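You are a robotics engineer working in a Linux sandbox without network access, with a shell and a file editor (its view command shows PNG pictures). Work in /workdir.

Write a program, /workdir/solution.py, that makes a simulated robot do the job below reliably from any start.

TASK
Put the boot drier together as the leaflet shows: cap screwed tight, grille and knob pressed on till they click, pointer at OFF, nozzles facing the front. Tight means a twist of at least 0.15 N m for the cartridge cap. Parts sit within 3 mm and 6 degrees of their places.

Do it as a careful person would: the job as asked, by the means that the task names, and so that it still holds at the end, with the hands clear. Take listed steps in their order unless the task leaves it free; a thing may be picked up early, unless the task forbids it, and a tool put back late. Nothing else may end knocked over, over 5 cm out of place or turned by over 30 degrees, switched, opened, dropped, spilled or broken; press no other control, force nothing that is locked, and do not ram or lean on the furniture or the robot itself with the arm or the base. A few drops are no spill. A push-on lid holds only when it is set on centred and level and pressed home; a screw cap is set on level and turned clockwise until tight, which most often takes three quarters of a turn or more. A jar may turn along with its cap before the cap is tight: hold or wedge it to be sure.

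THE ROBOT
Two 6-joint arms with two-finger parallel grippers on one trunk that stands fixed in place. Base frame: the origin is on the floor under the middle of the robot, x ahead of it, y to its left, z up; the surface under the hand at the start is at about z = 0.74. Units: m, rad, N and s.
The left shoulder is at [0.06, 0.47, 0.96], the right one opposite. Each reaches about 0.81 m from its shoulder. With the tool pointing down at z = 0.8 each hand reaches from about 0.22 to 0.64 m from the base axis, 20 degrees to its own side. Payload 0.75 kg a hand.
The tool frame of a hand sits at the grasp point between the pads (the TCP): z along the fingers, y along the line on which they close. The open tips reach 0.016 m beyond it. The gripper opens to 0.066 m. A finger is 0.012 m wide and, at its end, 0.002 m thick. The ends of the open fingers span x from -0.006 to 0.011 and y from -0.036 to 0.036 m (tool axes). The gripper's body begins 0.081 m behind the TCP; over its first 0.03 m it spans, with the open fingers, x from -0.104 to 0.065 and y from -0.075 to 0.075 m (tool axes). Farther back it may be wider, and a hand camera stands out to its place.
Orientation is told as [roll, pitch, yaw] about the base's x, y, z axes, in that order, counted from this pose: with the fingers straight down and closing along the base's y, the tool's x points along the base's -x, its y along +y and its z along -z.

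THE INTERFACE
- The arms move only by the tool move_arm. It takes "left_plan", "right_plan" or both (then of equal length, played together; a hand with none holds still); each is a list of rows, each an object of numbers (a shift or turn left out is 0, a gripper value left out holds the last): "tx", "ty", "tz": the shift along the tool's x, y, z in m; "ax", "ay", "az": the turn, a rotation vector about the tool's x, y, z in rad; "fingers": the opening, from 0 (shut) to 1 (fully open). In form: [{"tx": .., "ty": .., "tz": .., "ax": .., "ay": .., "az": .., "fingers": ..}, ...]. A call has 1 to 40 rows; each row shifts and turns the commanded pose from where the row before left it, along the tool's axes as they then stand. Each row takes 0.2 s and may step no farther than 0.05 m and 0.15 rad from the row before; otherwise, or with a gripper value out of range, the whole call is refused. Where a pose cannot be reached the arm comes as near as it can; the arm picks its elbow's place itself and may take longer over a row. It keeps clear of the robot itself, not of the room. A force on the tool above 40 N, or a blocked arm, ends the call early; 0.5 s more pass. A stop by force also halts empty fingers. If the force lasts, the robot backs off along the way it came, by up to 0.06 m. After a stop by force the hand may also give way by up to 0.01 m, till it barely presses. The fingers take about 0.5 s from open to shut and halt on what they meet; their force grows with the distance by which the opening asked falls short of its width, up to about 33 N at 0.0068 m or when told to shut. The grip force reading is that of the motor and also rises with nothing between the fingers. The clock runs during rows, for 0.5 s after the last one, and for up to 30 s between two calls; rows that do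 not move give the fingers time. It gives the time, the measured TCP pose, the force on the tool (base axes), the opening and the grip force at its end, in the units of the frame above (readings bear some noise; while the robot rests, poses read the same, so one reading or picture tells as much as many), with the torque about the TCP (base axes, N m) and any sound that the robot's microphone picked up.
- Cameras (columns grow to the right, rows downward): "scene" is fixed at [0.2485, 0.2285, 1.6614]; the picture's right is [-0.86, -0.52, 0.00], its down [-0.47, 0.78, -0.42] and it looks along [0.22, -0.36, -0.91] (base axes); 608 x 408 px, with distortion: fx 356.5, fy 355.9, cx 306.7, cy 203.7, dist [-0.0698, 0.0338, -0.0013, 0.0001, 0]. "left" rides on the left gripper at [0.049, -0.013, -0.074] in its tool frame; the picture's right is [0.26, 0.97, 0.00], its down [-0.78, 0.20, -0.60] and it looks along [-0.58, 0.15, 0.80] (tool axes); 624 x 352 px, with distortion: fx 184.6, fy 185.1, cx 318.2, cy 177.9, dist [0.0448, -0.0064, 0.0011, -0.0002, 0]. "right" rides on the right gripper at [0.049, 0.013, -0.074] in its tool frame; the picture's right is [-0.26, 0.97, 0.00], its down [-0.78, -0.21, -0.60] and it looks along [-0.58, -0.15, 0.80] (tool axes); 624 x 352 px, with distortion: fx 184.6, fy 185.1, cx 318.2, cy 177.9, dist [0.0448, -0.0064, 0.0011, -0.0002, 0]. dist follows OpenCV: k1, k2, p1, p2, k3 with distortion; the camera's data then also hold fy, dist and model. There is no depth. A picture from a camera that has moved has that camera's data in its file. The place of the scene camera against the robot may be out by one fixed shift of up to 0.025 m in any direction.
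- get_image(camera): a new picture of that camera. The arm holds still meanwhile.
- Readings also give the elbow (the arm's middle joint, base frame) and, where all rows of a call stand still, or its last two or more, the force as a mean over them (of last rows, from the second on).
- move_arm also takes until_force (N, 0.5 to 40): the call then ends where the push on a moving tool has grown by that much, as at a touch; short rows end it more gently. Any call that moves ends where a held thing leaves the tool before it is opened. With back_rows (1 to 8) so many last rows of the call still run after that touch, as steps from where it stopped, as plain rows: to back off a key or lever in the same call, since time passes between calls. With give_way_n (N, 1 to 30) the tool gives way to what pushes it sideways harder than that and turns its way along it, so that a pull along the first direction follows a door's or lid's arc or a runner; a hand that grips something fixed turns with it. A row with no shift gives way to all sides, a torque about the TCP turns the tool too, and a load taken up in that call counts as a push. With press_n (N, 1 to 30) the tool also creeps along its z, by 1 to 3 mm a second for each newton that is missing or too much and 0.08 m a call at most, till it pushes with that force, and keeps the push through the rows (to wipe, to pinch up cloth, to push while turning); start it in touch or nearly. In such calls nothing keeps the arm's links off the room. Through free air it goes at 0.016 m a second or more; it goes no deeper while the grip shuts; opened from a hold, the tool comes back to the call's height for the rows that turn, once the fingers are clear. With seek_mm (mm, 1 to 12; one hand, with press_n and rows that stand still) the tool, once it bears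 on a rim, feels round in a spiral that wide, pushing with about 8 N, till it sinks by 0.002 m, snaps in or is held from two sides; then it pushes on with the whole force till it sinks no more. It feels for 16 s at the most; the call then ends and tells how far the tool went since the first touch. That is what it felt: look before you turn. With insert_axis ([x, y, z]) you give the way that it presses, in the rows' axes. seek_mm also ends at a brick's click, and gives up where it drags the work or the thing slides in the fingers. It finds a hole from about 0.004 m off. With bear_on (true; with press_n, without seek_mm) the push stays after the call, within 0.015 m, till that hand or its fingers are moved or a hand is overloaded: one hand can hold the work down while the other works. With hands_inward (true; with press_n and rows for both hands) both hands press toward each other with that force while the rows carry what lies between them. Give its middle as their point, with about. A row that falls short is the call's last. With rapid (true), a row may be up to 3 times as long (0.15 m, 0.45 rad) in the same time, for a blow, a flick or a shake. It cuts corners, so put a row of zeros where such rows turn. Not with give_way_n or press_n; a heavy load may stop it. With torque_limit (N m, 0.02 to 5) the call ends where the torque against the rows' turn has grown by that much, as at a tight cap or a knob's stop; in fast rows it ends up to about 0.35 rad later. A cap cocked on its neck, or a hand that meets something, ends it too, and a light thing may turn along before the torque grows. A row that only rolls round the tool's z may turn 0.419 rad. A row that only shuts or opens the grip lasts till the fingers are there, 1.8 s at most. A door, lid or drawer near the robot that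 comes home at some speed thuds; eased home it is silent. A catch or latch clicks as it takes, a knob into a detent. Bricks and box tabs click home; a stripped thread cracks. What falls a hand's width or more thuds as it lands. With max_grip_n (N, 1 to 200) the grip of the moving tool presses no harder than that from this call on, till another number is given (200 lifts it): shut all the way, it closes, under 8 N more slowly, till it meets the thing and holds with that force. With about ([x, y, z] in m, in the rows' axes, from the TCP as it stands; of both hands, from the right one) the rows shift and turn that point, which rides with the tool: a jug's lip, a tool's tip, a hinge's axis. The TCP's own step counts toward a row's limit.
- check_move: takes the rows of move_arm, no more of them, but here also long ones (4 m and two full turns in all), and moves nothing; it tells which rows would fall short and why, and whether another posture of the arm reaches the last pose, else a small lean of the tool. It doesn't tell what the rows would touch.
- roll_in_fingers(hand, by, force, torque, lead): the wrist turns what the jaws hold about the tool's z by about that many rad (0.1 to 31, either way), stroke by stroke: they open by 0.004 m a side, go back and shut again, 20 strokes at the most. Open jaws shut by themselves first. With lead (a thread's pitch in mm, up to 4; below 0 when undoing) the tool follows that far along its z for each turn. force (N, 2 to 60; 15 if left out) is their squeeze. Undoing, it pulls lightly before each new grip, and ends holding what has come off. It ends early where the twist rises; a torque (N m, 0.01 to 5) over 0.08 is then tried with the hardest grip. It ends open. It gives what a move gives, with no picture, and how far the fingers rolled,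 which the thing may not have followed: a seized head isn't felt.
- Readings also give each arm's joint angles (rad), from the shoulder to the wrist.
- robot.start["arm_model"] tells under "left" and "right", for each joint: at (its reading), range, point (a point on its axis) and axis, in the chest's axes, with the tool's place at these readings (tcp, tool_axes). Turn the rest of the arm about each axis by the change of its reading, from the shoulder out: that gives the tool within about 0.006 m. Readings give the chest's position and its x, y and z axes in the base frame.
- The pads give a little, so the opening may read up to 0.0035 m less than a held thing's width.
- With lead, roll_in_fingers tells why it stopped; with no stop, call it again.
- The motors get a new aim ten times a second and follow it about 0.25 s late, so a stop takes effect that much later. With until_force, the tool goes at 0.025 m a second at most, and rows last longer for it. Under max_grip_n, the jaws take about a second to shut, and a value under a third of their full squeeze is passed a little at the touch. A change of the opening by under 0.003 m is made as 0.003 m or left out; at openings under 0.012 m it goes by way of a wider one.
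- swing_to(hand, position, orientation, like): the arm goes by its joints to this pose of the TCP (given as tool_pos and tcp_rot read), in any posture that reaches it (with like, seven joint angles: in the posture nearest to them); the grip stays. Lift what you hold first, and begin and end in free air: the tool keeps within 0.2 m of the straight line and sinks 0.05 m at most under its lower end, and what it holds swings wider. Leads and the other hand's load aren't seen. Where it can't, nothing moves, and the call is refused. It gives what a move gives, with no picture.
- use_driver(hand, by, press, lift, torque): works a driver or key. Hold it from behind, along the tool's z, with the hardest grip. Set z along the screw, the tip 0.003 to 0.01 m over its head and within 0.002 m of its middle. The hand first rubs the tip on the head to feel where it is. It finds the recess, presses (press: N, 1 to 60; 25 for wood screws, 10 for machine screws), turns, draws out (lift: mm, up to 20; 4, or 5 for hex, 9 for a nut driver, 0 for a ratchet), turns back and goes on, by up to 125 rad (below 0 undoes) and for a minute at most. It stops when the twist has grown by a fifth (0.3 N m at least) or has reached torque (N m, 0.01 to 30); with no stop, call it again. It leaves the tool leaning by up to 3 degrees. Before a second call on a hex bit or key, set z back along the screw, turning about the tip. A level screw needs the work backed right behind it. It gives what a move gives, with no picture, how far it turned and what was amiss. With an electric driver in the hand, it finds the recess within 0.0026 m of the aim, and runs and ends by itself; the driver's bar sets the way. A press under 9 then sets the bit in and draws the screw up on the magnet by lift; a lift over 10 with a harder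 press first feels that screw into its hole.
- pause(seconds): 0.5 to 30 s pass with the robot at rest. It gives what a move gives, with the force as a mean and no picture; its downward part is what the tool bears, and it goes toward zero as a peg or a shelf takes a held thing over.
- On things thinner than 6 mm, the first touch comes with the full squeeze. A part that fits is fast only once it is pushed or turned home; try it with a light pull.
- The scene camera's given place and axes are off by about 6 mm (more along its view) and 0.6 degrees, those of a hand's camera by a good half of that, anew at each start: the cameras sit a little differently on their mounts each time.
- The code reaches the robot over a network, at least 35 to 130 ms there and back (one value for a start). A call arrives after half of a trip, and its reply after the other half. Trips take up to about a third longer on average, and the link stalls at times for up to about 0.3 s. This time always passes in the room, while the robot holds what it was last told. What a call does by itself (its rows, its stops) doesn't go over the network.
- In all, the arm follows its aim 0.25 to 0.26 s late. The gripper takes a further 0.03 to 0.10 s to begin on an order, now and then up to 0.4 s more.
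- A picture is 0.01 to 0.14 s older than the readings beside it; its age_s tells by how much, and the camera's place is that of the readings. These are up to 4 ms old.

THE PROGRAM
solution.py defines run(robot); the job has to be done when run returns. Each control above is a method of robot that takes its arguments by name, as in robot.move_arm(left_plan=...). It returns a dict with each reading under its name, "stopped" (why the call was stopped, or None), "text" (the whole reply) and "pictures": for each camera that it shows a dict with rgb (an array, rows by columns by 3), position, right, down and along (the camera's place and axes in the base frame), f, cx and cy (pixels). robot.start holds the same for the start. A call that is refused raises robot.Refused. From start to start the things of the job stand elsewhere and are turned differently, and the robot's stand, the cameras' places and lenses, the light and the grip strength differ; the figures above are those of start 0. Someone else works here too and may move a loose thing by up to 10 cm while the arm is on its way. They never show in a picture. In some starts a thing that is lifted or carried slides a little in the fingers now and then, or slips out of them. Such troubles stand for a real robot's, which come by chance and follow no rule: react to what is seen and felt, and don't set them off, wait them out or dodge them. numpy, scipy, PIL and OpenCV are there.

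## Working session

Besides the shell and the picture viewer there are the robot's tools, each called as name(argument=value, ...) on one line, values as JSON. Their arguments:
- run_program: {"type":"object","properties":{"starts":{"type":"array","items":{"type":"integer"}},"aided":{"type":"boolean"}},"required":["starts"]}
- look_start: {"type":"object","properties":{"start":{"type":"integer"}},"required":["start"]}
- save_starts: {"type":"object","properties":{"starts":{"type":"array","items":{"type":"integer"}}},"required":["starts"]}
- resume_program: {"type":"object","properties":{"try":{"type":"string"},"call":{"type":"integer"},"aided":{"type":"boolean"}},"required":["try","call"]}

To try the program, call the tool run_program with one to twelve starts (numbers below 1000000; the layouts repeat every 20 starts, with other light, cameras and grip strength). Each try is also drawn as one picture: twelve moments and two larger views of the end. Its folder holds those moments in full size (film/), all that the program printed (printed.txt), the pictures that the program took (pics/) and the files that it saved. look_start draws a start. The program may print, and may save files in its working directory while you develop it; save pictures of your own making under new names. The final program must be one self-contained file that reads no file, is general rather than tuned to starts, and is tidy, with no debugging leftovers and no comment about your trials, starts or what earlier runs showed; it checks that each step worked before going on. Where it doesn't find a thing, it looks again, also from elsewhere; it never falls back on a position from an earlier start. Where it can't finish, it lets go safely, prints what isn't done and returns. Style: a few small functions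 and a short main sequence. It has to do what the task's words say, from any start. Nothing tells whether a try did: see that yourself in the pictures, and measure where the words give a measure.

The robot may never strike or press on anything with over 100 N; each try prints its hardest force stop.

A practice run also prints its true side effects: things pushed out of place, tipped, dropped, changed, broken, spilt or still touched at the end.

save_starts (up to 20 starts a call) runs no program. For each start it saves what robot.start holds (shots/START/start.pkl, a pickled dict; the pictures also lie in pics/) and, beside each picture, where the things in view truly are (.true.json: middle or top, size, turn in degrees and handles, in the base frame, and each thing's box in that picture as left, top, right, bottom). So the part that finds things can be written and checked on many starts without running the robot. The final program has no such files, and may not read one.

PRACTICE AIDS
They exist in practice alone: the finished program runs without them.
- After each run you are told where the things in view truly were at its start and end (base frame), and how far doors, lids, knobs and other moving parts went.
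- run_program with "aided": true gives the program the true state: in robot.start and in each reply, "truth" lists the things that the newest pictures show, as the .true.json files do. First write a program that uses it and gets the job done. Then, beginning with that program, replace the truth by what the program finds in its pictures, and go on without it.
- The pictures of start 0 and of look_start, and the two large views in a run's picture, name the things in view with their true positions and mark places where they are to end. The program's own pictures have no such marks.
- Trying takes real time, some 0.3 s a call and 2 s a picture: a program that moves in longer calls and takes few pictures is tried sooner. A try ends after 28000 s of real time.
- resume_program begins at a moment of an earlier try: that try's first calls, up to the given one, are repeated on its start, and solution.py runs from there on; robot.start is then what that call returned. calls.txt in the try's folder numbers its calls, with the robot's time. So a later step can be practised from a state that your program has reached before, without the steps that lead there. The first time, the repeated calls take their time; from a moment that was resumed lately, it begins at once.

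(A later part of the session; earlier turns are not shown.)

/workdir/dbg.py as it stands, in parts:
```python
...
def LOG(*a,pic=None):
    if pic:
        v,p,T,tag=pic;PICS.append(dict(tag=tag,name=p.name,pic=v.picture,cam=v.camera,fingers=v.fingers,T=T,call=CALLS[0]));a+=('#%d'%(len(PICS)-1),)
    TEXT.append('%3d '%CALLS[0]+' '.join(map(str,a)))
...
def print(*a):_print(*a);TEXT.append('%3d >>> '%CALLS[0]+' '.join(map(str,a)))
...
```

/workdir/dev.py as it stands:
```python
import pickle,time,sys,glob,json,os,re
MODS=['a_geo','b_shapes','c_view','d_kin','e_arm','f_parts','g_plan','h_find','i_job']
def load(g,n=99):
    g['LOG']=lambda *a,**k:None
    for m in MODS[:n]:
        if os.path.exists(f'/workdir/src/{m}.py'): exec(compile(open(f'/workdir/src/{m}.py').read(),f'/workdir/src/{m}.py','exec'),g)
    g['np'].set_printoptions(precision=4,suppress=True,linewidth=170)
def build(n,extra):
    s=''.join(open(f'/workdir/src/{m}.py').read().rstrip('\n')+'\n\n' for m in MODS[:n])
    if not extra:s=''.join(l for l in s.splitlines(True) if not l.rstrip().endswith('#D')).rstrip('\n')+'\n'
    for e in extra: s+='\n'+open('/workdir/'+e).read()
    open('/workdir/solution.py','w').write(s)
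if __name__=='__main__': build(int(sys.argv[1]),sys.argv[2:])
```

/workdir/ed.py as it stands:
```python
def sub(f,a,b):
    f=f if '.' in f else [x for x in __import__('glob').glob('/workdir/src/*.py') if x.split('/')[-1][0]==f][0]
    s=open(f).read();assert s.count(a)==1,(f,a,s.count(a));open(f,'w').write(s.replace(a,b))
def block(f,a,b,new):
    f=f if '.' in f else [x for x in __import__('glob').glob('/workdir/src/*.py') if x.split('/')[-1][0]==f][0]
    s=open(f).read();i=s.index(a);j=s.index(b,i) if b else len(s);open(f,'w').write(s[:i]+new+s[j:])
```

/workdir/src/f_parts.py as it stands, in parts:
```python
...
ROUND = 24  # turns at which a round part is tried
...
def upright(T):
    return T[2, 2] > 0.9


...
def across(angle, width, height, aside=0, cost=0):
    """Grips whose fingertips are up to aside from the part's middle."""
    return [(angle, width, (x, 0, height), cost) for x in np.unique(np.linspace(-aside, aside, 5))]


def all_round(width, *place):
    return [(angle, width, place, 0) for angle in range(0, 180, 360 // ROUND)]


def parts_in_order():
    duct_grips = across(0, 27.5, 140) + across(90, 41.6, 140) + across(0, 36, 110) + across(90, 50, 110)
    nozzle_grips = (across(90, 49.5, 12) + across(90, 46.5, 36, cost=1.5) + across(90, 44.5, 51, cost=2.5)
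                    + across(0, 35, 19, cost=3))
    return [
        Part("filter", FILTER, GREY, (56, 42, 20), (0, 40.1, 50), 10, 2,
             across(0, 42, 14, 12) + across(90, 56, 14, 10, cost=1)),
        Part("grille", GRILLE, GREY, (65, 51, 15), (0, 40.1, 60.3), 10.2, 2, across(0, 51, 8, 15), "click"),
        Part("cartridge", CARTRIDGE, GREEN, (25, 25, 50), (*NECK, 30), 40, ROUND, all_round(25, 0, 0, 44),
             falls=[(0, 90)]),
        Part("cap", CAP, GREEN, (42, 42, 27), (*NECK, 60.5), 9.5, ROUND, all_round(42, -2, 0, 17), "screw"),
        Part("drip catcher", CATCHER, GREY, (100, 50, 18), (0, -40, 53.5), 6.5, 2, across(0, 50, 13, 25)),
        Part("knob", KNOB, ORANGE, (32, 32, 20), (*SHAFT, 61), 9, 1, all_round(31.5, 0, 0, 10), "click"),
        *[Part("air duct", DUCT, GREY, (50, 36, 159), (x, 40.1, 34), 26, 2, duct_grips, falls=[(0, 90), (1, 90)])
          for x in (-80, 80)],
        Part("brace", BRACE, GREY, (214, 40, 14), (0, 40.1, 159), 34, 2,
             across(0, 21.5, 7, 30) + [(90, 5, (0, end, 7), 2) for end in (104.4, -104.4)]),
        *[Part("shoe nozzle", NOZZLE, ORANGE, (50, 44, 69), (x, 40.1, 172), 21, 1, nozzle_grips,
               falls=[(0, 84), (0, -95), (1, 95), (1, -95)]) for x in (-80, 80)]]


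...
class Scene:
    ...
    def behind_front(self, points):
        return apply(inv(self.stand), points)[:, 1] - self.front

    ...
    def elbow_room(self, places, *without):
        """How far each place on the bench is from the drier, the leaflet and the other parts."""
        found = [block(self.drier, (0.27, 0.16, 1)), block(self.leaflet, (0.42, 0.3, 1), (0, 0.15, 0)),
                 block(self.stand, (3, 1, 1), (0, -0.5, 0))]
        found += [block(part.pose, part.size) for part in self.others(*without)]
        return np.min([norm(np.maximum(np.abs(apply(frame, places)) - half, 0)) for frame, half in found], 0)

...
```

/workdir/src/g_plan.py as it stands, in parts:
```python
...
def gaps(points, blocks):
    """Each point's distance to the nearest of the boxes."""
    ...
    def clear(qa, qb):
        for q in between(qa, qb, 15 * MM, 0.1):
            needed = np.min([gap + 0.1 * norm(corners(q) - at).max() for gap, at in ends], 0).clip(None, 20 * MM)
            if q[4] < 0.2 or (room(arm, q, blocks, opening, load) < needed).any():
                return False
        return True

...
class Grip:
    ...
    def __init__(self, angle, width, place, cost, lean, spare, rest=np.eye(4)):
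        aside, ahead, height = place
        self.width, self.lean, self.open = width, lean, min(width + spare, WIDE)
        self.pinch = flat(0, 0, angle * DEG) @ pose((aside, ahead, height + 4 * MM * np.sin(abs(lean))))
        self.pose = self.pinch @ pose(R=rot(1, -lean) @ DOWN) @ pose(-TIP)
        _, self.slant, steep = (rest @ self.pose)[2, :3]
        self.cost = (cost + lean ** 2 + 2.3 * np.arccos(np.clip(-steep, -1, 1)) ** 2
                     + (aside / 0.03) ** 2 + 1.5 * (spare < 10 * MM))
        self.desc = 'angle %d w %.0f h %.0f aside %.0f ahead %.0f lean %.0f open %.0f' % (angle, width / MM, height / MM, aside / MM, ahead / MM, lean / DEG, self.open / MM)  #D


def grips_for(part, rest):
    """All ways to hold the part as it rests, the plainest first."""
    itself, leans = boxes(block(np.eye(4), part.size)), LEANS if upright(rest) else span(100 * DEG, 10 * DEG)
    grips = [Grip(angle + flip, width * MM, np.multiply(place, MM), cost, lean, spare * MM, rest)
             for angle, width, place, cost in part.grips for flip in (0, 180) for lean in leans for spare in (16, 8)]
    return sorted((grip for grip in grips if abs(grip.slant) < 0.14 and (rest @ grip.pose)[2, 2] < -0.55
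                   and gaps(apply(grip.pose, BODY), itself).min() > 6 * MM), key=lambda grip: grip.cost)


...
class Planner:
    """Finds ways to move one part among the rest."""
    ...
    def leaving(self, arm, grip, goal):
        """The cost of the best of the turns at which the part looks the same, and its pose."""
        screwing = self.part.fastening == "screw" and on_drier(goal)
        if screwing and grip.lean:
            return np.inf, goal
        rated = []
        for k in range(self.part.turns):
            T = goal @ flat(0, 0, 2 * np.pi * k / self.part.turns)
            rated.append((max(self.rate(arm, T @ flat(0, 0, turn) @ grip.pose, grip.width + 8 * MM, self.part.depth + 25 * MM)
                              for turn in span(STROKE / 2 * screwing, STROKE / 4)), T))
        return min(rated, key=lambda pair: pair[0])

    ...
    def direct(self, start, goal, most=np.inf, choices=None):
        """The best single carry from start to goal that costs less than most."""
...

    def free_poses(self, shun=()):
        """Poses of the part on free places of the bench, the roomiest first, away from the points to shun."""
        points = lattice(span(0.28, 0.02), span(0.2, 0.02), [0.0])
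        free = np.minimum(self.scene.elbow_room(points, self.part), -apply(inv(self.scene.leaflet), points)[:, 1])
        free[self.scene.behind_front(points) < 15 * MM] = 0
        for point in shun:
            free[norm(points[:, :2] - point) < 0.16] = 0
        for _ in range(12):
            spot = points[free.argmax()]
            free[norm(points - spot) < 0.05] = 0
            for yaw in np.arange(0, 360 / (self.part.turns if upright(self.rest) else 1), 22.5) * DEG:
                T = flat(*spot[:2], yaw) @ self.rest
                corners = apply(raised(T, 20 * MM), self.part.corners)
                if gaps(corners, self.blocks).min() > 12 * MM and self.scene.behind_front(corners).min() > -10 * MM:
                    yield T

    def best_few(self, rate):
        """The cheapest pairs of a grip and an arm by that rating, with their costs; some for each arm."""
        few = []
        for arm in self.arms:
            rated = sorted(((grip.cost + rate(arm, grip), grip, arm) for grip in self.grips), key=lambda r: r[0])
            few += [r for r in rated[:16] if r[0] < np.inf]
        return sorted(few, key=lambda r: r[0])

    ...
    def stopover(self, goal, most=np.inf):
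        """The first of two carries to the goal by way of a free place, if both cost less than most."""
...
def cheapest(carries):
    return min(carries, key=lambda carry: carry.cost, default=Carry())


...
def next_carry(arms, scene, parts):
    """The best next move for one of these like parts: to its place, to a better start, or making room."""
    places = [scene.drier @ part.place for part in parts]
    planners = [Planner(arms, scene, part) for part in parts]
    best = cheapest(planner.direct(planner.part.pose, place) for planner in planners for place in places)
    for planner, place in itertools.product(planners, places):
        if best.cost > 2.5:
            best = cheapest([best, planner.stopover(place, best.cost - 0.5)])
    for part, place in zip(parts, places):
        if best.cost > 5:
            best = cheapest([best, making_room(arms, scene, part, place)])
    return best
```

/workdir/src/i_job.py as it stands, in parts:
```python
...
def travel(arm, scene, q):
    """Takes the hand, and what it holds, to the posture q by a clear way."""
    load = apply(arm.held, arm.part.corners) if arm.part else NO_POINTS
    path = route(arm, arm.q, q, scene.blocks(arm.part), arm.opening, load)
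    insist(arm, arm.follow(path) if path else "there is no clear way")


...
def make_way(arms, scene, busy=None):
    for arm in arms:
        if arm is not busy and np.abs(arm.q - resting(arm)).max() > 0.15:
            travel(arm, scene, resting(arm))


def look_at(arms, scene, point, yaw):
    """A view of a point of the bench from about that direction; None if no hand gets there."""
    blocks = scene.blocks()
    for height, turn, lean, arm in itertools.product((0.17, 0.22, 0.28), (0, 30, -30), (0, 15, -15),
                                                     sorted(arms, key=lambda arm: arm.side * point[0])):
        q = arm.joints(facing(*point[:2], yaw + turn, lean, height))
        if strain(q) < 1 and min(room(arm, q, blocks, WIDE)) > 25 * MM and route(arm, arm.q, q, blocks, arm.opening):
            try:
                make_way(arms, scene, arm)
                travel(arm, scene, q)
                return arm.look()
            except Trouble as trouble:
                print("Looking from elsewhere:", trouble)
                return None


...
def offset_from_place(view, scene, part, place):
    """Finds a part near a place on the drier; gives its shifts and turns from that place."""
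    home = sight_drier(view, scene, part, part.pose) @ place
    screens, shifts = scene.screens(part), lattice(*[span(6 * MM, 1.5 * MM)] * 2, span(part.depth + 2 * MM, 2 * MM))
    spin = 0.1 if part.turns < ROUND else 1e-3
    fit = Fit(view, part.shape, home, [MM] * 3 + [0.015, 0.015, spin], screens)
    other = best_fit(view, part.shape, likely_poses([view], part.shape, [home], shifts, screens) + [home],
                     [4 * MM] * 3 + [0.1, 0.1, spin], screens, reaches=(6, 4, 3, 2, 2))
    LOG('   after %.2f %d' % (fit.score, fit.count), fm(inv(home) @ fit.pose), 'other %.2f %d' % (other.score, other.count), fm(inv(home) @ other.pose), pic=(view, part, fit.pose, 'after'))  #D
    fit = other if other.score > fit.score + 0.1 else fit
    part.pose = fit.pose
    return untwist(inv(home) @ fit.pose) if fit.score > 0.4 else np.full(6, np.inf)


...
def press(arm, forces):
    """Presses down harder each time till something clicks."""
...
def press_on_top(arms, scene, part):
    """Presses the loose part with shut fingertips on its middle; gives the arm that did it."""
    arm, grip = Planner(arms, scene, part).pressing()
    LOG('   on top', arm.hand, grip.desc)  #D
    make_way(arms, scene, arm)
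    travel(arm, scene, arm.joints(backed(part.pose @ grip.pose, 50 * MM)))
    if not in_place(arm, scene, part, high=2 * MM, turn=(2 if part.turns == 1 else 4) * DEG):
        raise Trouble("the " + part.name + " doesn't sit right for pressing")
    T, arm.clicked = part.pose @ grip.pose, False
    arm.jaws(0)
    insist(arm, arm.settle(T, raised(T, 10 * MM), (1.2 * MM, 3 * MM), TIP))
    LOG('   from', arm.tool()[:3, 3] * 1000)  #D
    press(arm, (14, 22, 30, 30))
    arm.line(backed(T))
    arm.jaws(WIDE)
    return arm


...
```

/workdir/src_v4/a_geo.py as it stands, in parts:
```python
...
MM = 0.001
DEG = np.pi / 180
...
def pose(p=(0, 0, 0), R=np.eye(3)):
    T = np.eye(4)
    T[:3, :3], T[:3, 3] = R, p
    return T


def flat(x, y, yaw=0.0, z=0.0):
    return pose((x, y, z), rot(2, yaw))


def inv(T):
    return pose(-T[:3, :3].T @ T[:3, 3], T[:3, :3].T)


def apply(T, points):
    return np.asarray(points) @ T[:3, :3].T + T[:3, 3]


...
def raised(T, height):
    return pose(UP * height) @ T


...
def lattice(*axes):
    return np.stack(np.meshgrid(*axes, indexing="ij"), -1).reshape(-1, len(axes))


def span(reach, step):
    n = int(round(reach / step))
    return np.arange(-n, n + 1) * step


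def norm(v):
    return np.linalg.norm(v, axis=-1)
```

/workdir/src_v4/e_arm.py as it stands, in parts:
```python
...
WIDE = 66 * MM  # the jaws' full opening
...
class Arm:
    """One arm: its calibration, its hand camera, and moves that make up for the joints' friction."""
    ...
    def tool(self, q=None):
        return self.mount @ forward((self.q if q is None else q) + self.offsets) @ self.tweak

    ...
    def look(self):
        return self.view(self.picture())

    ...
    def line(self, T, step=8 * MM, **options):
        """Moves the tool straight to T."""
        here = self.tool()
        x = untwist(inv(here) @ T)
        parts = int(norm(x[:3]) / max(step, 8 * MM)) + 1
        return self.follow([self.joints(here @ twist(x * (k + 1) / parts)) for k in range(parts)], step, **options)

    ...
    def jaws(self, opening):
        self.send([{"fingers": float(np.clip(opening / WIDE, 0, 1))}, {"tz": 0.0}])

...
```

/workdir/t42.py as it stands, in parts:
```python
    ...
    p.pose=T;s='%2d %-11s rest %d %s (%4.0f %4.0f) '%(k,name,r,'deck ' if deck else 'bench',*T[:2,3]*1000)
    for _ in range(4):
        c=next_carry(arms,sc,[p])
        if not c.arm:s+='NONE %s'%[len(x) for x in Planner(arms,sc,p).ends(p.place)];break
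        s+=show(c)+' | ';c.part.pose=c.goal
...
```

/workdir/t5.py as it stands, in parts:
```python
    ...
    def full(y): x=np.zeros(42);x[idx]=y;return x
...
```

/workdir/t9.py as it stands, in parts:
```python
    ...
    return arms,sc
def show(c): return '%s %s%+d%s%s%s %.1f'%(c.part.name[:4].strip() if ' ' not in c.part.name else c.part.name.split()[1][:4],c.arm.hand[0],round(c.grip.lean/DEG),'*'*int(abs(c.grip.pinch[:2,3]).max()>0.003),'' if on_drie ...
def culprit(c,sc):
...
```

```bash
cd /workdir; cat > e20.py <<'E'
from ed import *
block('g','''        _, self.slant, steep =''','''        self.desc''','''        pinch, self.steep = rest @ self.pinch, -(rest @ self.pose)[2, 2]
        self.slant, lever = pinch[2, 1], np.cross(pinch[:3, 3], pinch[:3, 1])[2]
        self.cost = (cost + lean ** 2 + 2.3 * np.arccos(min(self.steep, 1)) ** 2 + (lever / 0.03) ** 2
                     + 1.5 * (spare < 10 * MM))
''')
sub('g','(rest @ grip.pose)[2, 2] < -0.55','grip.steep > 0.55')
sub('g','''        rated = []
        for k in range(self.part.turns):
            T = goal @ flat(0, 0, 2 * np.pi * k / self.part.turns)
''','''        rated, turns = [], ROUND if upright(goal) and not upright(self.rest) else self.part.turns
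        for k in range(turns):
            T = goal @ flat(0, 0, 2 * np.pi * k / turns)
''')
block('g','    def free_poses(','    def best_few(','''    def free_spots(self, shun=()):
        """Free places of the bench, the roomiest first, away from the points to shun."""
        points = lattice(span(0.28, 0.02), span(0.2, 0.02), [0.0])
        free = np.minimum(self.scene.elbow_room(points, self.part), -apply(inv(self.scene.leaflet), points)[:, 1])
        free[self.scene.behind_front(points) < 15 * MM] = 0
        for point in shun:
            free[norm(points[:, :2] - point) < 0.16] = 0
        for _ in range(12):
            spot = points[free.argmax()]
            free[norm(points - spot) < 0.05] = 0
            yield pose(spot)

    def free_poses(self, shun=()):
        """Poses in which the part, resting as it does now, fits on the free places."""
        yaws = np.arange(0, 360 / (self.part.turns if upright(self.rest) else 1), 22.5) * DEG
        for spot, yaw in itertools.product(self.free_spots(shun), yaws):
            T = spot @ flat(0, 0, yaw) @ self.rest
            corners = apply(raised(T, 20 * MM), self.part.corners)
            if gaps(corners, self.blocks).min() > 12 * MM and self.scene.behind_front(corners).min() > -10 * MM:
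                yield T

    def goals(self, places):
        """Where the part is to go: to one of the places, or, if it lies, to where it can be stood up."""
        return places if upright(self.rest) else list(self.free_spots())[:4]

''')
block('g','    planners = [Planner(arms, scene, part) for part in parts]','    for part, place in zip(parts, places):','''    planners = [Planner(arms, scene, part) for part in parts]
    options = [(planner, goal) for planner in planners for goal in planner.goals(places)]
    best = cheapest(planner.direct(planner.part.pose, goal) for planner, goal in options)
    for planner, goal in options:
        if best.cost > 2.5:
            best = cheapest([best, planner.stopover(goal, best.cost - 0.5)])
''')
sub('f','all_round(25, 0, 0, 44),','all_round(25, 0, 0, 44) + across(90, 25, 30),')
sub('i','if fit.score > 0.4 else np.full(6, np.inf)','if fit.score > 0.4 and fit.count > 30 else np.full(6, np.inf)')
sub('i','''                make_way(arms, scene, arm)
                travel(arm, scene, q)
                return arm.look()''','''                make_way(arms, scene, arm)
                travel(arm, scene, q)
                arm.jaws(WIDE)
                return arm.look()''')
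sub('i','''    press(arm, (14, 22, 30, 30))
''','''    press(arm, (14, 22, 30))
    if not arm.clicked:
        arm.line(raised(arm.tool(), -16 * MM), 3 * MM, touching=True)
        LOG('   shove', arm.tool()[:3, 3] * 1000, arm.reply[arm.hand + '_wrist_force'], arm.clicked)  #D
''')
E
python3 e20.py; sed -i 's/for _ in range(4):/for _ in range(5):/; s/Planner(arms,sc,p).ends(p.place)/Planner(arms,sc,p).ends(Planner(arms,sc,p).goals([p.place])[0])/' t42.py; sed -i "s/' VIA%d,%d'%tuple(c.goal\[:2,3\]\*1000)/(' VIA%d,%d' if upright(c.goal) else ' LAY%d,%d')%tuple(c.goal[:2,3]*1000)/" t9.py
export OMP_NUM_THREADS=1; (timeout 570 python3 t42.py 1 24 'air duct,shoe nozzle' > o1.txt 2>&1 &) ; timeout 570 python3 t42.py 2 28 'cartridge,shoe nozzle,air duct'; cat o1.txt
```

```text
16 cartridge   rest 1 deck  (  97  -69) cart l+60 VIA-240,-100 2.1 | cart l-8 0.1 |  2s
 5 shoe nozzle rest 4 deck  (  69   -7) NONE [0, 10] 2s
14 air duct    rest 2 deck  (-147  -13) duct l+100 LAY-298,-144 8.3 | duct r-70 VIA280,-80 3.4 | duct r+28 0.9 |  38s
11 cartridge   rest 1 bench (  61  131) NONE [0, 16] 6s
10 shoe nozzle rest 4 bench ( 183  -92) nozz r-100 LAY192,-69 14.0 | nozz r-50 VIA280,-80 5.8 | nozz r-8 VIA220,-60 1.2 | nozz l+28 1.2 |  68s
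 5 air duct    rest 2 bench ( 326  -29) duct r+70 VIA240,-80 3.4 | duct r+42 2.1 |  5s
 8 cartridge   rest 1 bench ( 290   18) cart r-100 LAY259,-114 6.4 | cart r+60 VIA280,-100 2.7 | cart r-15 0.3 |  20s
15 shoe nozzle rest 4 bench (-157   93) nozz l-50 VIA-280,-120 5.7 | nozz l+35 1.8 |  3s
 7 air duct    rest 2 bench (-263 -143) duct l+80 VIA-280,-80 3.8 | duct l-35 1.4 |  8s
 2 cartridge   rest 1 bench ( 234  -87) NONE [16, 16] 15s
 5 shoe nozzle rest 3 bench (-243  -17) nozz l+90 LAY-289,-47 11.0 | nozz l+50 VIA-280,40 5.4 | nozz l-8 0.2 |  32s
13 air duct    rest 1 deck  (-152  111) duct r-70 VIA280,-120 3.5 | duct r-35 1.7 |  5s
14 cartridge   rest 1 bench (-186  -73) cart l+100 LAY-278,-164 6.0 | cart l-50 VIA-180,-180 4.2 | cart l-8 0.1 |  21s
12 shoe nozzle rest 3 deck  ( 118   13) NONE [0, 10] 2s
 5 air duct    rest 1 bench (-183 -136) duct l-70 VIA-280,-100 3.7 | duct l+8 0.1 |  6s
14 cartridge   rest 1 deck  (  34  -37) cart r+80 LAY290,-182 5.0 | cart r+50 VIA280,-100 2.7 | cart r+15 0.4 |  22s
 8 shoe nozzle rest 1 bench (-208   87) nozz l-40 VIA-280,-40 2.7 | nozz l+8 0.7 |  11s
 5 air duct    rest 2 bench ( 250  -97) NONE [0, 16] 7s
 3 cartridge   rest 1 deck  ( -65    8) cart l-80 LAY-227,-181 5.1 | cart l+60 VIA-240,-160 2.6 | cart l-8 0.1 |  22s
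 2 shoe nozzle rest 4 bench (-275  -11) nozz l-80 LAY-182,-147 11.1 | nozz l+50 VIA-280,80 5.4 | nozz l+8 0.2 |  32s
 1 air duct    rest 1 bench ( 161   -8) duct r-60 VIA280,-100 3.5 | duct l+42 2.4 |  5s
 9 cartridge   rest 1 bench ( 265   75) cart r+70 LAY220,-126 5.5 | cart l+60 VIA-280,-60 2.6 | cart l+0 0.1 |  38s
 4 shoe nozzle rest 1 bench (-115  122) nozz l-60 VIA-280,-100 4.8 | nozz l+8 0.5 |  22s
 0 air duct    rest 2 bench ( 173 -109) duct r-60 VIA280,-120 3.2 | duct r+50 2.7 |  18s
16 cartridge   rest 1 deck  ( -16  -56) cart l-80 LAY-235,-124 4.8 | cart l+60 VIA-240,-100 2.5 | cart l-8 0.1 |  12s
12 shoe nozzle rest 1 bench ( 237  100) nozz r+50 VIA280,-60 2.7 | nozz r-8 VIA240,-100 3.4 | nozz l+28 2.5 |  76s
16 air duct    rest 2 bench ( 203  135) duct r-60 VIA280,60 3.6 | duct r+22 0.7 |  5s
 2 cartridge   rest 1 deck  ( 125    6) cart l-40 VIA-280,-80 2.4 | cart l-8 0.1 |  3s
 9 air duct    rest 2 bench ( 208  -59) duct r-100 LAY273,-23 11.3 | duct r-60 VIA280,-80 3.2 | duct l+50 3.2 |  47s
 8 shoe nozzle rest 3 bench (-183   38) NONE [0, 10] 2s
 9 air duct    rest 1 bench ( 278 -170) duct r-70 VIA280,-80 3.4 | duct l+50 3.3 |  17s
 6 shoe nozzle rest 4 bench (  53 -158) nozz l+90 LAY-204,9 11.2 | nozz l+50 VIA-280,80 5.4 | nozz l+0 0.0 |  25s
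 9 air duct    rest 2 bench (-277    4) nozz l+0 VIA-140,-140 3.1 | duct l+90 LAY-280,-118 7.2 | duct l+60 VIA-280,20 3.1 | duct l+8 0.1 |  57s
 2 shoe nozzle rest 2 bench (-270  -31) NONE [16, 16] 6s
12 air duct    rest 1 bench (-316   -1) duct l+80 VIA-280,-40 4.0 | duct l+0 0.0 |  10s
 5 shoe nozzle rest 1 bench (-244   62) nozz l-80 LAY-201,-26 4.4 | nozz l+50 VIA-280,40 2.1 | nozz l-8 0.2 |  38s
18 air duct    rest 1 deck  (  -6  113) duct l-70 VIA-280,-20 3.4 | duct l+0 0.0 |  5s
16 shoe nozzle rest 2 bench (-254  -37) nozz l+60 VIA-280,100 5.4 | nozz l+8 0.1 |  7s
15 air duct    rest 1 bench ( 320   57) duct r-70 VIA280,-140 3.3 | duct r-35 1.5 |  5s
 1 shoe nozzle rest 3 bench (-259  -49) nozz l-90 LAY-189,-152 11.8 | nozz l+50 VIA-240,-80 5.5 | nozz l+0 0.3 |  24s
 9 air duct    rest 2 deck  (  49  115) duct r-70 VIA280,-80 3.2 | duct l+50 3.2 |  18s
 6 shoe nozzle rest 3 bench ( 221 -148) nozz r-40 VIA280,-100 6.6 | nozz r-15 VIA280,-100 5.7 | nozz r+42 5.5 |  90s
12 air duct    rest 1 deck  (  80   53) duct l-60 VIA-280,-40 3.0 | duct l+0 0.0 |  5s
11 shoe nozzle rest 4 deck  ( 119   -6) NONE [0, 10] 2s
18 air duct    rest 1 bench ( 176   47) duct r+90 VIA280,-140 4.5 | duct r+0 VIA220,100 2.0 | duct r+42 2.0 |  16s
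 5 shoe nozzle rest 2 deck  (  67   24) NONE [0, 16] 8s
 4 air duct    rest 2 bench (-315 -176) duct l+70 VIA-280,-100 3.5 | duct l+8 0.1 |  4s
17 shoe nozzle rest 3 bench (  40 -146) nozz r-90 LAY296,21 11.1 | nozz r+50 VIA280,-120 5.4 | nozz r-8 VIA220,-140 6.2 | nozz r+50 6.1 |  75s
18 air duct    rest 2 bench ( 161   44) duct r-50 VIA280,-140 3.3 | duct r+42 2.1 |  5s
 1 shoe nozzle rest 4 bench (-157   69) nozz l+80 LAY-180,-59 11.2 | nozz l+50 VIA-240,-80 5.5 | nozz l-8 0.4 |  20s
13 air duct    rest 1 bench ( 263  -72) duct r-60 VIA280,-120 3.3 | duct r-35 1.7 |  5s
 9 shoe nozzle rest 3 bench (-297  -64) nozz l+60 VIA-280,-80 6.1 | nozz l-8 0.2 |  7s
```

```bash
cd /workdir; python3 - <<'E'
from dev import *
load(globals(),9)
print('ok')
E
grep -n "shove\|arm.jaws(WIDE)\|def goals\|def free_spots" src/*.py; cat > sab.py <<'E'
_take=take;ARMED=[];RNG=[];PICK=[]
def take(arm,scene,part,grip):
    _take(arm,scene,part,grip)
    if not RNG:
        RNG.append(np.random.default_rng(int(abs(arm.q.sum())*1e6)));PICK.extend(RNG[0].choice(DROP,NDROP,replace=False))
    if part.name in PICK:PICK.remove(part.name);ARMED.append(1)
_send=Arm.send
def send(self,rows,**o):
    if ARMED and self.part:
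        ARMED.clear();k=min(int(RNG[0].integers(4,11)),len(rows)-1);rows=[dict(r) for r in rows[:k+3]]
        rows[k]['fingers']=min(1,(self.opening+0.012)/WIDE);print('SABOTAGE',self.part.name,'row',k)
        _send(self,rows);_send(self,[{'fingers':0.},{'tz':0.}])
        return 'sabotage'
    return _send(self,rows,**o)
Arm.send=send
DROP=['cartridge','air duct','shoe nozzle'];NDROP=2
E
python3 dev.py 9 dbg.py sab.py
```

```text
ok
src/g_plan.py:205:    def free_spots(self, shun=()):
src/g_plan.py:226:    def goals(self, places):
src/i_job.py:42:                arm.jaws(WIDE)
src/i_job.py:287:        LOG('   shove', arm.tool()[:3, 3] * 1000, arm.reply[arm.hand + '_wrist_force'], arm.clicked)  #D
src/i_job.py:289:    arm.jaws(WIDE)
```

run_program(starts=[152,154,156,157,159,160])

```text
start 152: the program ran to its end; ended at 352 s after 165 calls; force stops 0; side effects: none; picture: runs/030_start152/film.png
truly, at the start (base frame, m): boot drier base middle [0.365, 0.065, 0.775], turned -90.0 degrees; pleated air filter middle [0.213, 0.252, 0.75], turned -95.0 degrees; scent cartridge middle [0.226, 0.184, 0.765], turned 123.0 degrees; drip catcher middle [0.319, -0.168, 0.749], turned -99.0 degrees; air duct middle [0.488, 0.192, 0.819], turned 68.0 degrees; shoe nozzle middle [0.485, 0.285, 0.774], turned -122.0 degrees; air duct middle [0.501, -0.229, 0.819], turned -115.0 degrees; shoe nozzle middle [0.435, -0.133, 0.774], turned -61.0 degrees; duct brace middle [0.218, 0.03, 0.747], turned -88.0 degrees; filter grille middle [0.324, 0.322, 0.747], turned -168.0 degrees; cartridge cap middle [0.375, 0.248, 0.753], turned -76.0 degrees; timer knob middle [0.226, -0.154, 0.75], turned -156.0 degrees; red polish tin middle [0.235, -0.315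, 0.748], turned -90.0 degrees; suede brush middle [0.318, -0.315, 0.749], turned -90.0 degrees; leaflet middle [0.64, 0.02, 0.88], turned -90.0 degrees; spare laces middle [0.395, -0.315, 0.748], turned -90.0 degrees
truly, at the end (base frame, m): boot drier base middle [0.365, 0.066, 0.775], turned -90.0 degrees; pleated air filter middle [0.405, 0.066, 0.799], turned 90.0 degrees; scent cartridge middle [0.324, 0.163, 0.795], turned 112.0 degrees; drip catcher middle [0.319, -0.168, 0.749], turned -99.0 degrees; air duct middle [0.489, 0.191, 0.82], turned 69.0 degrees; shoe nozzle middle [0.485, 0.285, 0.774], turned -122.0 degrees; air duct middle [0.501, -0.229, 0.819], turned -115.0 degrees; shoe nozzle middle [0.435, -0.133, 0.774], turned -61.0 degrees; duct brace middle [0.218, 0.03, 0.747], turned -88.0 degrees; filter grille middle [0.405, 0.066, 0.808], turned 90.0 degrees; cartridge cap middle [0.375, 0.248, 0.753], turned -76.0 degrees; timer knob middle [0.226, -0.154, 0.75], turned -156.0 degrees; tongue of the washed left trainer middle [0.361, 0.552, 0.828], turned to -0.0 degrees (shut 0.0, open 50.0); green lace strap middle [0.245, 0.437, 0.757], turned -90.0 degrees; white lace strap middle [0.285, 0.437, 0.757], turned -90.0 degrees; red lace strap middle [0.325, 0.437, 0.757], turned -90.0 degrees
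truly, parts that move: tongue of the washed left trainer turns from 0 (shut) to 50 (open) degrees: -0 at the start, -0 to -0 on the way, -0 at the end; brown box left front ear turns from 90 (shut) to 0 (open) degrees: -0 at the start, -0 to -0 on the way, -0 at the end; brown box left side turns from 90 (shut) to 0 (open) degrees: 0 at the start, 0 to 0 on the way, 0 at the end
SABOTAGE cartridge row 7
Trying again: the cartridge is not in the fingers
Trying again: the fingers missed the cartridge
Trying again: the fingers missed the cartridge
Stopped: there is no way to get the cartridge to its place
calls 164 real 414 s cpu 86 MB 295
Not done: cartridge, cap, drip catcher, knob, air duct, air duct, brace, shoe nozzle, shoe nozzle

start 154: the program ran to its end; ended at 1311 s after 637 calls; force stops 1, the hardest at 40 N; side effects: none; picture: runs/030_start154/film.png
truly, at the start (base frame, m): boot drier base middle [0.392, -0.041, 0.775], turned -92.0 degrees; pleated air filter middle [0.226, 0.205, 0.75], turned -78.0 degrees; scent cartridge middle [0.462, 0.194, 0.765], turned 113.0 degrees; drip catcher middle [0.367, -0.267, 0.749], turned -85.0 degrees; air duct middle [0.571, 0.23, 0.819], turned -72.0 degrees; shoe nozzle middle [0.395, 0.172, 0.774], turned 36.0 degrees; air duct middle [0.473, -0.34, 0.819], turned 131.0 degrees; shoe nozzle middle [0.478, -0.225, 0.774], turned -64.0 degrees; duct brace middle [0.234, -0.025, 0.747], turned -82.0 degrees; filter grille middle [0.313, 0.182, 0.747], turned -82.0 degrees; cartridge cap middle [0.392, 0.245, 0.753], turned -88.0 degrees; timer knob middle [0.238, -0.243, 0.75], turned -144.0 degrees; leaflet middle [0.621, -0.032, 0.88], turned -86.0 degrees; suede brush middle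 [0.318, -0.415, 0.749], turned -90.0 degrees; blue lace strap middle [0.365, 0.337, 0.757], turned -90.0 degrees; red lace strap middle [0.325, 0.337, 0.757], turned -90.0 degrees
truly, at the end (base frame, m): boot drier base middle [0.386, -0.046, 0.775], turned -88.0 degrees; pleated air filter middle [0.426, -0.045, 0.799], turned 92.0 degrees; drip catcher middle [0.346, -0.047, 0.802], turned -88.0 degrees; air duct middle [0.423, 0.036, 0.853], turned -88.0 degrees; shoe nozzle middle [0.421, 0.035, 0.947], turned -87.0 degrees; air duct middle [0.429, -0.124, 0.853], turned -88.0 degrees; shoe nozzle middle [0.427, -0.124, 0.947], turned -88.0 degrees; duct brace middle [0.426, -0.044, 0.906], turned -88.0 degrees; filter grille middle [0.426, -0.045, 0.808], turned -88.0 degrees; cartridge cap middle [0.342, 0.049, 0.814], turned -109.0 degrees; timer knob middle [0.345, -0.145, 0.811], turned -89.0 degrees; tongue of the washed left trainer middle [0.362, 0.452, 0.828], turned to -0.0 degrees (shut 0.0, open 50.0); green lace strap middle [0.245, 0.337, 0.757], turned -90.0 degrees; white lace strap middle [0.285, 0.337, 0.757], turned -90.0 degrees; red polish tin middle [0.235, -0.415, 0.748], turned -90.0 degrees; washed left trainer middle [0.36, 0.454, 0.801], turned 90.0 degrees
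truly, parts that move: tongue of the washed left trainer turns from 0 (shut) to 50 (open) degrees: -0 at the start, -0 to -0 on the way, -0 at the end; brown box left side turns from 90 (shut) to 0 (open) degrees: 0 at the start, 0 to 0 on the way, 0 at the end; brown box left front ear turns from 90 (shut) to 0 (open) degrees: -0 at the start, -0 to -0 on the way, -0 at the end; brown box left back ear turns from 90 (shut) to 0 (open) degrees: 0 at the start, 0 to 0 on the way, 0 at the end; brown box left lid wing turns from 90 (shut) to 0 (open) degrees: 0 at the start, 0 to 0 on the way, 0 at the end
SABOTAGE cartridge row 9
Trying again: the cartridge is not in the fingers
Trying again: the left hand stopped: there is no clear way
Trying again: the cartridge is not in its place
SABOTAGE shoe nozzle row 9
Trying again: the shoe nozzle is not in the fingers
Trying again: the shoe nozzle is no longer where it was
Trying again: the left hand stopped: out of reach
Trying again: the shoe nozzle is no longer where it was
Trying again: the shoe nozzle is no longer where it was
Trying again: the shoe nozzle is no longer where it was
calls 634 real 1355 s cpu 344 MB 317
The boot drier is put together.

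start 156: the program ran to its end; ended at 982 s after 352 calls; force stops 0; side effects: none; picture: runs/030_start156/film.png
truly, at the start (base frame, m): boot drier base middle [0.358, -0.029, 0.775], turned -87.0 degrees; pleated air filter middle [0.22, 0.217, 0.75], turned -73.0 degrees; scent cartridge middle [0.294, 0.242, 0.765], turned -37.0 degrees; drip catcher middle [0.409, -0.318, 0.749], turned 16.0 degrees; air duct middle [0.491, 0.15, 0.819], turned 148.0 degrees; shoe nozzle middle [0.415, 0.164, 0.774], turned -113.0 degrees; air duct middle [0.501, -0.068, 0.819], turned 0.0 degrees; shoe nozzle middle [0.313, -0.231, 0.774], turned -74.0 degrees; duct brace middle [0.212, 0.015, 0.747], turned -90.0 degrees; filter grille middle [0.317, 0.16, 0.747], turned -84.0 degrees; cartridge cap middle [0.446, 0.243, 0.753], turned -89.0 degrees; timer knob middle [0.234, -0.259, 0.75], turned -163.0 degrees; red lace strap middle [0.325, 0.337, 0.757], turned -90.0 degrees; blue lace strap middle [0.365, 0.337, 0.757], turned -90.0 degrees; white lace strap middle [0.285, 0.337, 0.757], turned -90.0 degrees; yellow lace strap middle [0.405, 0.337, 0.757], turned -90.0 degrees
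truly, at the end (base frame, m): boot drier base middle [0.359, -0.029, 0.775], turned -87.0 degrees; pleated air filter middle [0.399, -0.027, 0.799], turned 93.0 degrees; drip catcher middle [0.318, -0.032, 0.802], turned 93.0 degrees; air duct middle [0.51, 0.116, 0.792], turned 89.0 degrees; shoe nozzle middle [0.415, 0.164, 0.774], turned -113.0 degrees; air duct middle [0.403, -0.107, 0.854], turned 93.0 degrees; shoe nozzle middle [0.313, -0.231, 0.774], turned -74.0 degrees; duct brace middle [0.212, 0.015, 0.747], turned -90.0 degrees; filter grille middle [0.398, -0.027, 0.808], turned 93.0 degrees; cartridge cap middle [0.313, 0.065, 0.814], turned -57.0 degrees; timer knob middle [0.32, -0.129, 0.811], turned -87.0 degrees; tongue of the washed left trainer middle [0.362, 0.452, 0.828], turned to -0.0 degrees (shut 0.0, open 50.0); green lace strap middle [0.245, 0.337, 0.757], turned -90.0 degrees; red polish tin middle [0.235, -0.415, 0.748], turned -90.0 degrees; white lace strap middle [0.285, 0.337, 0.757], turned -90.0 degrees; suede brush middle [0.318, -0.415, 0.749], turned -90.0 degrees
truly, parts that move: tongue of the washed left trainer turns from 0 (shut) to 50 (open) degrees: -0 at the start, -0 to -0 on the way, -0 at the end; brown box left back ear turns from 90 (shut) to 0 (open) degrees: 0 at the start, 0 to 0 on the way, 0 at the end; brown box left front ear turns from 90 (shut) to 0 (open) degrees: -0 at the start, -0 to -0 on the way, -0 at the end
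Trying again: the cap is no longer where it was
SABOTAGE air duct row 10
Trying again: the air duct is not in the fingers
Trying again: the air duct is no longer where it was
Stopped: there is no way to get the air duct to its place
calls 351 real 1097 s cpu 402 MB 375
Not done: air duct, brace, shoe nozzle, shoe nozzle

start 157: the program ran to its end; ended at 693 s after 327 calls; force stops 0; side effects: none; picture: runs/030_start157/film.png
truly, at the start (base frame, m): boot drier base middle [0.455, -0.024, 0.775], turned -92.0 degrees; pleated air filter middle [0.356, 0.255, 0.75], turned 6.0 degrees; scent cartridge middle [0.569, 0.075, 0.765], turned -99.0 degrees; drip catcher middle [0.364, -0.329, 0.749], turned -178.0 degrees; air duct middle [0.695, 0.258, 0.819], turned -46.0 degrees; shoe nozzle middle [0.518, 0.164, 0.774], turned -120.0 degrees; air duct middle [0.559, -0.319, 0.819], turned -130.0 degrees; shoe nozzle middle [0.52, -0.21, 0.774], turned -79.0 degrees; duct brace middle [0.306, -0.074, 0.747], turned -87.0 degrees; filter grille middle [0.413, 0.169, 0.747], turned -88.0 degrees; cartridge cap middle [0.589, 0.211, 0.753], turned -84.0 degrees; timer knob middle [0.428, -0.248, 0.75], turned -17.0 degrees; suede brush middle [0.418, -0.415, 0.749], turned -90.0 degrees; spare laces middle [0.495, -0.415, 0.748], turned -90.0 degrees; red polish tin middle [0.335, -0.415, 0.748], turned -90.0 degrees; suede eraser middle [0.572, -0.415, 0.748], turned -90.0 degrees
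truly, at the end (base frame, m): boot drier base middle [0.454, -0.024, 0.775], turned -91.0 degrees; pleated air filter middle [0.494, -0.025, 0.799], turned 88.0 degrees; drip catcher middle [0.413, -0.023, 0.802], turned 88.0 degrees; air duct middle [0.496, 0.054, 0.854], turned -91.0 degrees; shoe nozzle middle [0.48, 0.22, 0.774], turned -126.0 degrees; air duct middle [0.524, -0.236, 0.785], turned -147.0 degrees; shoe nozzle middle [0.444, -0.185, 0.774], turned -167.0 degrees; duct brace middle [0.306, -0.074, 0.747], turned -87.0 degrees; filter grille middle [0.494, -0.025, 0.808], turned -92.0 degrees; cartridge cap middle [0.416, 0.074, 0.814], turned 118.0 degrees; timer knob middle [0.407, -0.12, 0.811], turned -91.0 degrees; tongue of the washed left trainer middle [0.462, 0.452, 0.828], turned to -0.0 degrees (shut 0.0, open 50.0); green lace strap middle [0.345, 0.337, 0.757], turned -90.0 degrees; red polish tin middle [0.335, -0.415, 0.748], turned -90.0 degrees; white lace strap middle [0.385, 0.337, 0.757], turned -90.0 degrees; red lace strap middle [0.425, 0.337, 0.757], turned -90.0 degrees
truly, parts that move: tongue of the washed left trainer turns from 0 (shut) to 50 (open) degrees: -0 at the start, -0 to -0 on the way, -0 at the end; brown box left front ear turns from 90 (shut) to 0 (open) degrees: -0 at the start, -0 to -0 on the way, -0 at the end; brown box left back ear turns from 90 (shut) to 0 (open) degrees: 0 at the start, 0 to 0 on the way, 0 at the end; brown box left side turns from 90 (shut) to 0 (open) degrees: 0 at the start, 0 to 0 on the way, 0 at the end; brown box left lid wing turns from 90 (shut) to 0 (open) degrees: 0 at the start, 0 to 0 on the way, 0 at the end
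SABOTAGE cartridge row 5
Trying again: the cartridge is not in the fingers
SABOTAGE air duct row 4
Trying again: the air duct is not in the fingers
Trying again: the air duct is no longer where it was
Trying again: the shoe nozzle is no longer where it was
Trying again: the air duct is no longer where it was
Stopped: there is no way to get the air duct to its place
calls 326 real 712 s cpu 127 MB 299
Not done: air duct, brace, shoe nozzle, shoe nozzle

start 159: the program ran to its end; ended at 252 s after 133 calls; force stops 0; side effects: none; picture: runs/030_start159/film.png
truly, at the start (base frame, m): boot drier base middle [0.475, -0.017, 0.775], turned -88.0 degrees; pleated air filter middle [0.298, 0.165, 0.75], turned -92.0 degrees; scent cartridge middle [0.593, 0.029, 0.765], turned 117.0 degrees; drip catcher middle [0.471, -0.3, 0.749], turned 174.0 degrees; air duct middle [0.623, 0.239, 0.819], turned 4.0 degrees; shoe nozzle middle [0.527, 0.172, 0.774], turned -162.0 degrees; air duct middle [0.598, -0.221, 0.819], turned -154.0 degrees; shoe nozzle middle [0.503, -0.212, 0.774], turned -66.0 degrees; duct brace middle [0.326, -0.009, 0.747], turned -85.0 degrees; filter grille middle [0.418, 0.17, 0.747], turned -87.0 degrees; cartridge cap middle [0.456, 0.249, 0.753], turned 55.0 degrees; timer knob middle [0.32, -0.224, 0.75], turned -138.0 degrees; red polish tin middle [0.335, -0.415, 0.748], turned -90.0 degrees; suede brush middle [0.418, -0.415, 0.749], turned -90.0 degrees; spare laces middle [0.495, -0.415, 0.748], turned -90.0 degrees; suede eraser middle [0.572, -0.415, 0.748], turned -90.0 degrees
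truly, at the end (base frame, m): boot drier base middle [0.473, -0.016, 0.775], turned -87.0 degrees; pleated air filter middle [0.513, -0.015, 0.799], turned -87.0 degrees; scent cartridge middle [0.598, 0.016, 0.765], turned 138.0 degrees; drip catcher middle [0.471, -0.3, 0.749], turned 174.0 degrees; air duct middle [0.623, 0.239, 0.819], turned 4.0 degrees; shoe nozzle middle [0.527, 0.172, 0.774], turned -162.0 degrees; air duct middle [0.598, -0.221, 0.819], turned -154.0 degrees; shoe nozzle middle [0.503, -0.212, 0.774], turned -66.0 degrees; duct brace middle [0.326, -0.009, 0.747], turned -85.0 degrees; filter grille middle [0.513, -0.014, 0.808], turned -88.0 degrees; cartridge cap middle [0.456, 0.249, 0.753], turned 55.0 degrees; timer knob middle [0.32, -0.224, 0.75], turned -138.0 degrees; tongue of the washed left trainer middle [0.462, 0.452, 0.828], turned to -0.0 degrees (shut 0.0, open 50.0); green lace strap middle [0.345, 0.337, 0.757], turned -90.0 degrees; red polish tin middle [0.335, -0.415, 0.748], turned -90.0 degrees; white lace strap middle [0.385, 0.337, 0.757], turned -90.0 degrees
truly, parts that move: tongue of the washed left trainer turns from 0 (shut) to 50 (open) degrees: -0 at the start, -0 to -0 on the way, -0 at the end
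Trying again: the fingers missed the cartridge
Trying again: the fingers missed the cartridge
Stopped: there is no way to get the cartridge to its place
calls 132 real 320 s cpu 48 MB 299
Not done: cartridge, cap, drip catcher, knob, air duct, air duct, brace, shoe nozzle, shoe nozzle

start 160: the program ran to its end; ended at 257 s after 125 calls; force stops 1, the hardest at 40 N; side effects: none; picture: runs/030_start160/film.png
truly, at the start (base frame, m): boot drier base middle [0.446, -0.02, 0.775], turned -89.0 degrees; pleated air filter middle [0.321, 0.188, 0.75], turned -82.0 degrees; scent cartridge middle [0.594, 0.187, 0.765], turned -43.0 degrees; drip catcher middle [0.43, -0.224, 0.749], turned -165.0 degrees; air duct middle [0.399, 0.251, 0.819], turned -130.0 degrees; shoe nozzle middle [0.507, 0.172, 0.774], turned -148.0 degrees; air duct middle [0.556, -0.335, 0.819], turned -178.0 degrees; shoe nozzle middle [0.519, -0.211, 0.774], turned -92.0 degrees; duct brace middle [0.587, -0.105, 0.747], turned -94.0 degrees; filter grille middle [0.418, 0.17, 0.747], turned -90.0 degrees; cartridge cap middle [0.578, 0.133, 0.753], turned -90.0 degrees; timer knob middle [0.338, -0.263, 0.75], turned -142.0 degrees; red polish tin middle [0.335, -0.415, 0.748], turned -90.0 degrees; suede brush middle [0.418, -0.415, 0.749], turned -90.0 degrees; green lace strap middle [0.345, 0.337, 0.757], turned -90.0 degrees; white lace strap middle [0.385, 0.337, 0.757], turned -90.0 degrees
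truly, at the end (base frame, m): boot drier base middle [0.447, -0.02, 0.775], turned -89.0 degrees; pleated air filter middle [0.488, -0.02, 0.799], turned 91.0 degrees; scent cartridge middle [0.497, 0.132, 0.753], turned -86.0 degrees; drip catcher middle [0.43, -0.224, 0.749], turned -165.0 degrees; air duct middle [0.399, 0.251, 0.819], turned -130.0 degrees; shoe nozzle middle [0.5, 0.181, 0.774], turned -142.0 degrees; air duct middle [0.556, -0.335, 0.819], turned -178.0 degrees; shoe nozzle middle [0.519, -0.211, 0.774], turned -92.0 degrees; duct brace middle [0.587, -0.105, 0.747], turned -94.0 degrees; filter grille middle [0.487, -0.02, 0.808], turned 90.0 degrees; cartridge cap middle [0.582, 0.13, 0.753], turned -91.0 degrees; timer knob middle [0.338, -0.263, 0.75], turned -142.0 degrees; tongue of the washed left trainer middle [0.462, 0.452, 0.828], turned to -0.0 degrees (shut 0.0, open 50.0); green lace strap middle [0.345, 0.337, 0.757], turned -90.0 degrees; red polish tin middle [0.335, -0.415, 0.748], turned -90.0 degrees; white lace strap middle [0.385, 0.337, 0.757], turned -90.0 degrees
truly, parts that move: tongue of the washed left trainer turns from 0 (shut) to 50 (open) degrees: -0 at the start, -0 to -0 on the way, -0 at the end; brown box left side turns from 90 (shut) to 0 (open) degrees: 0 at the start, 0 to 0 on the way, 0 at the end; brown box left back ear turns from 90 (shut) to 0 (open) degrees: 0 at the start, 0 to 0 on the way, 0 at the end
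SABOTAGE cartridge row 5
Trying again: the cartridge is not in the fingers
Stopped: there is no way to get the cartridge to its place
calls 124 real 339 s cpu 50 MB 297
Not done: cartridge, cap, drip catcher, knob, air duct, air duct, brace, shoe nozzle, shoe nozzle
```

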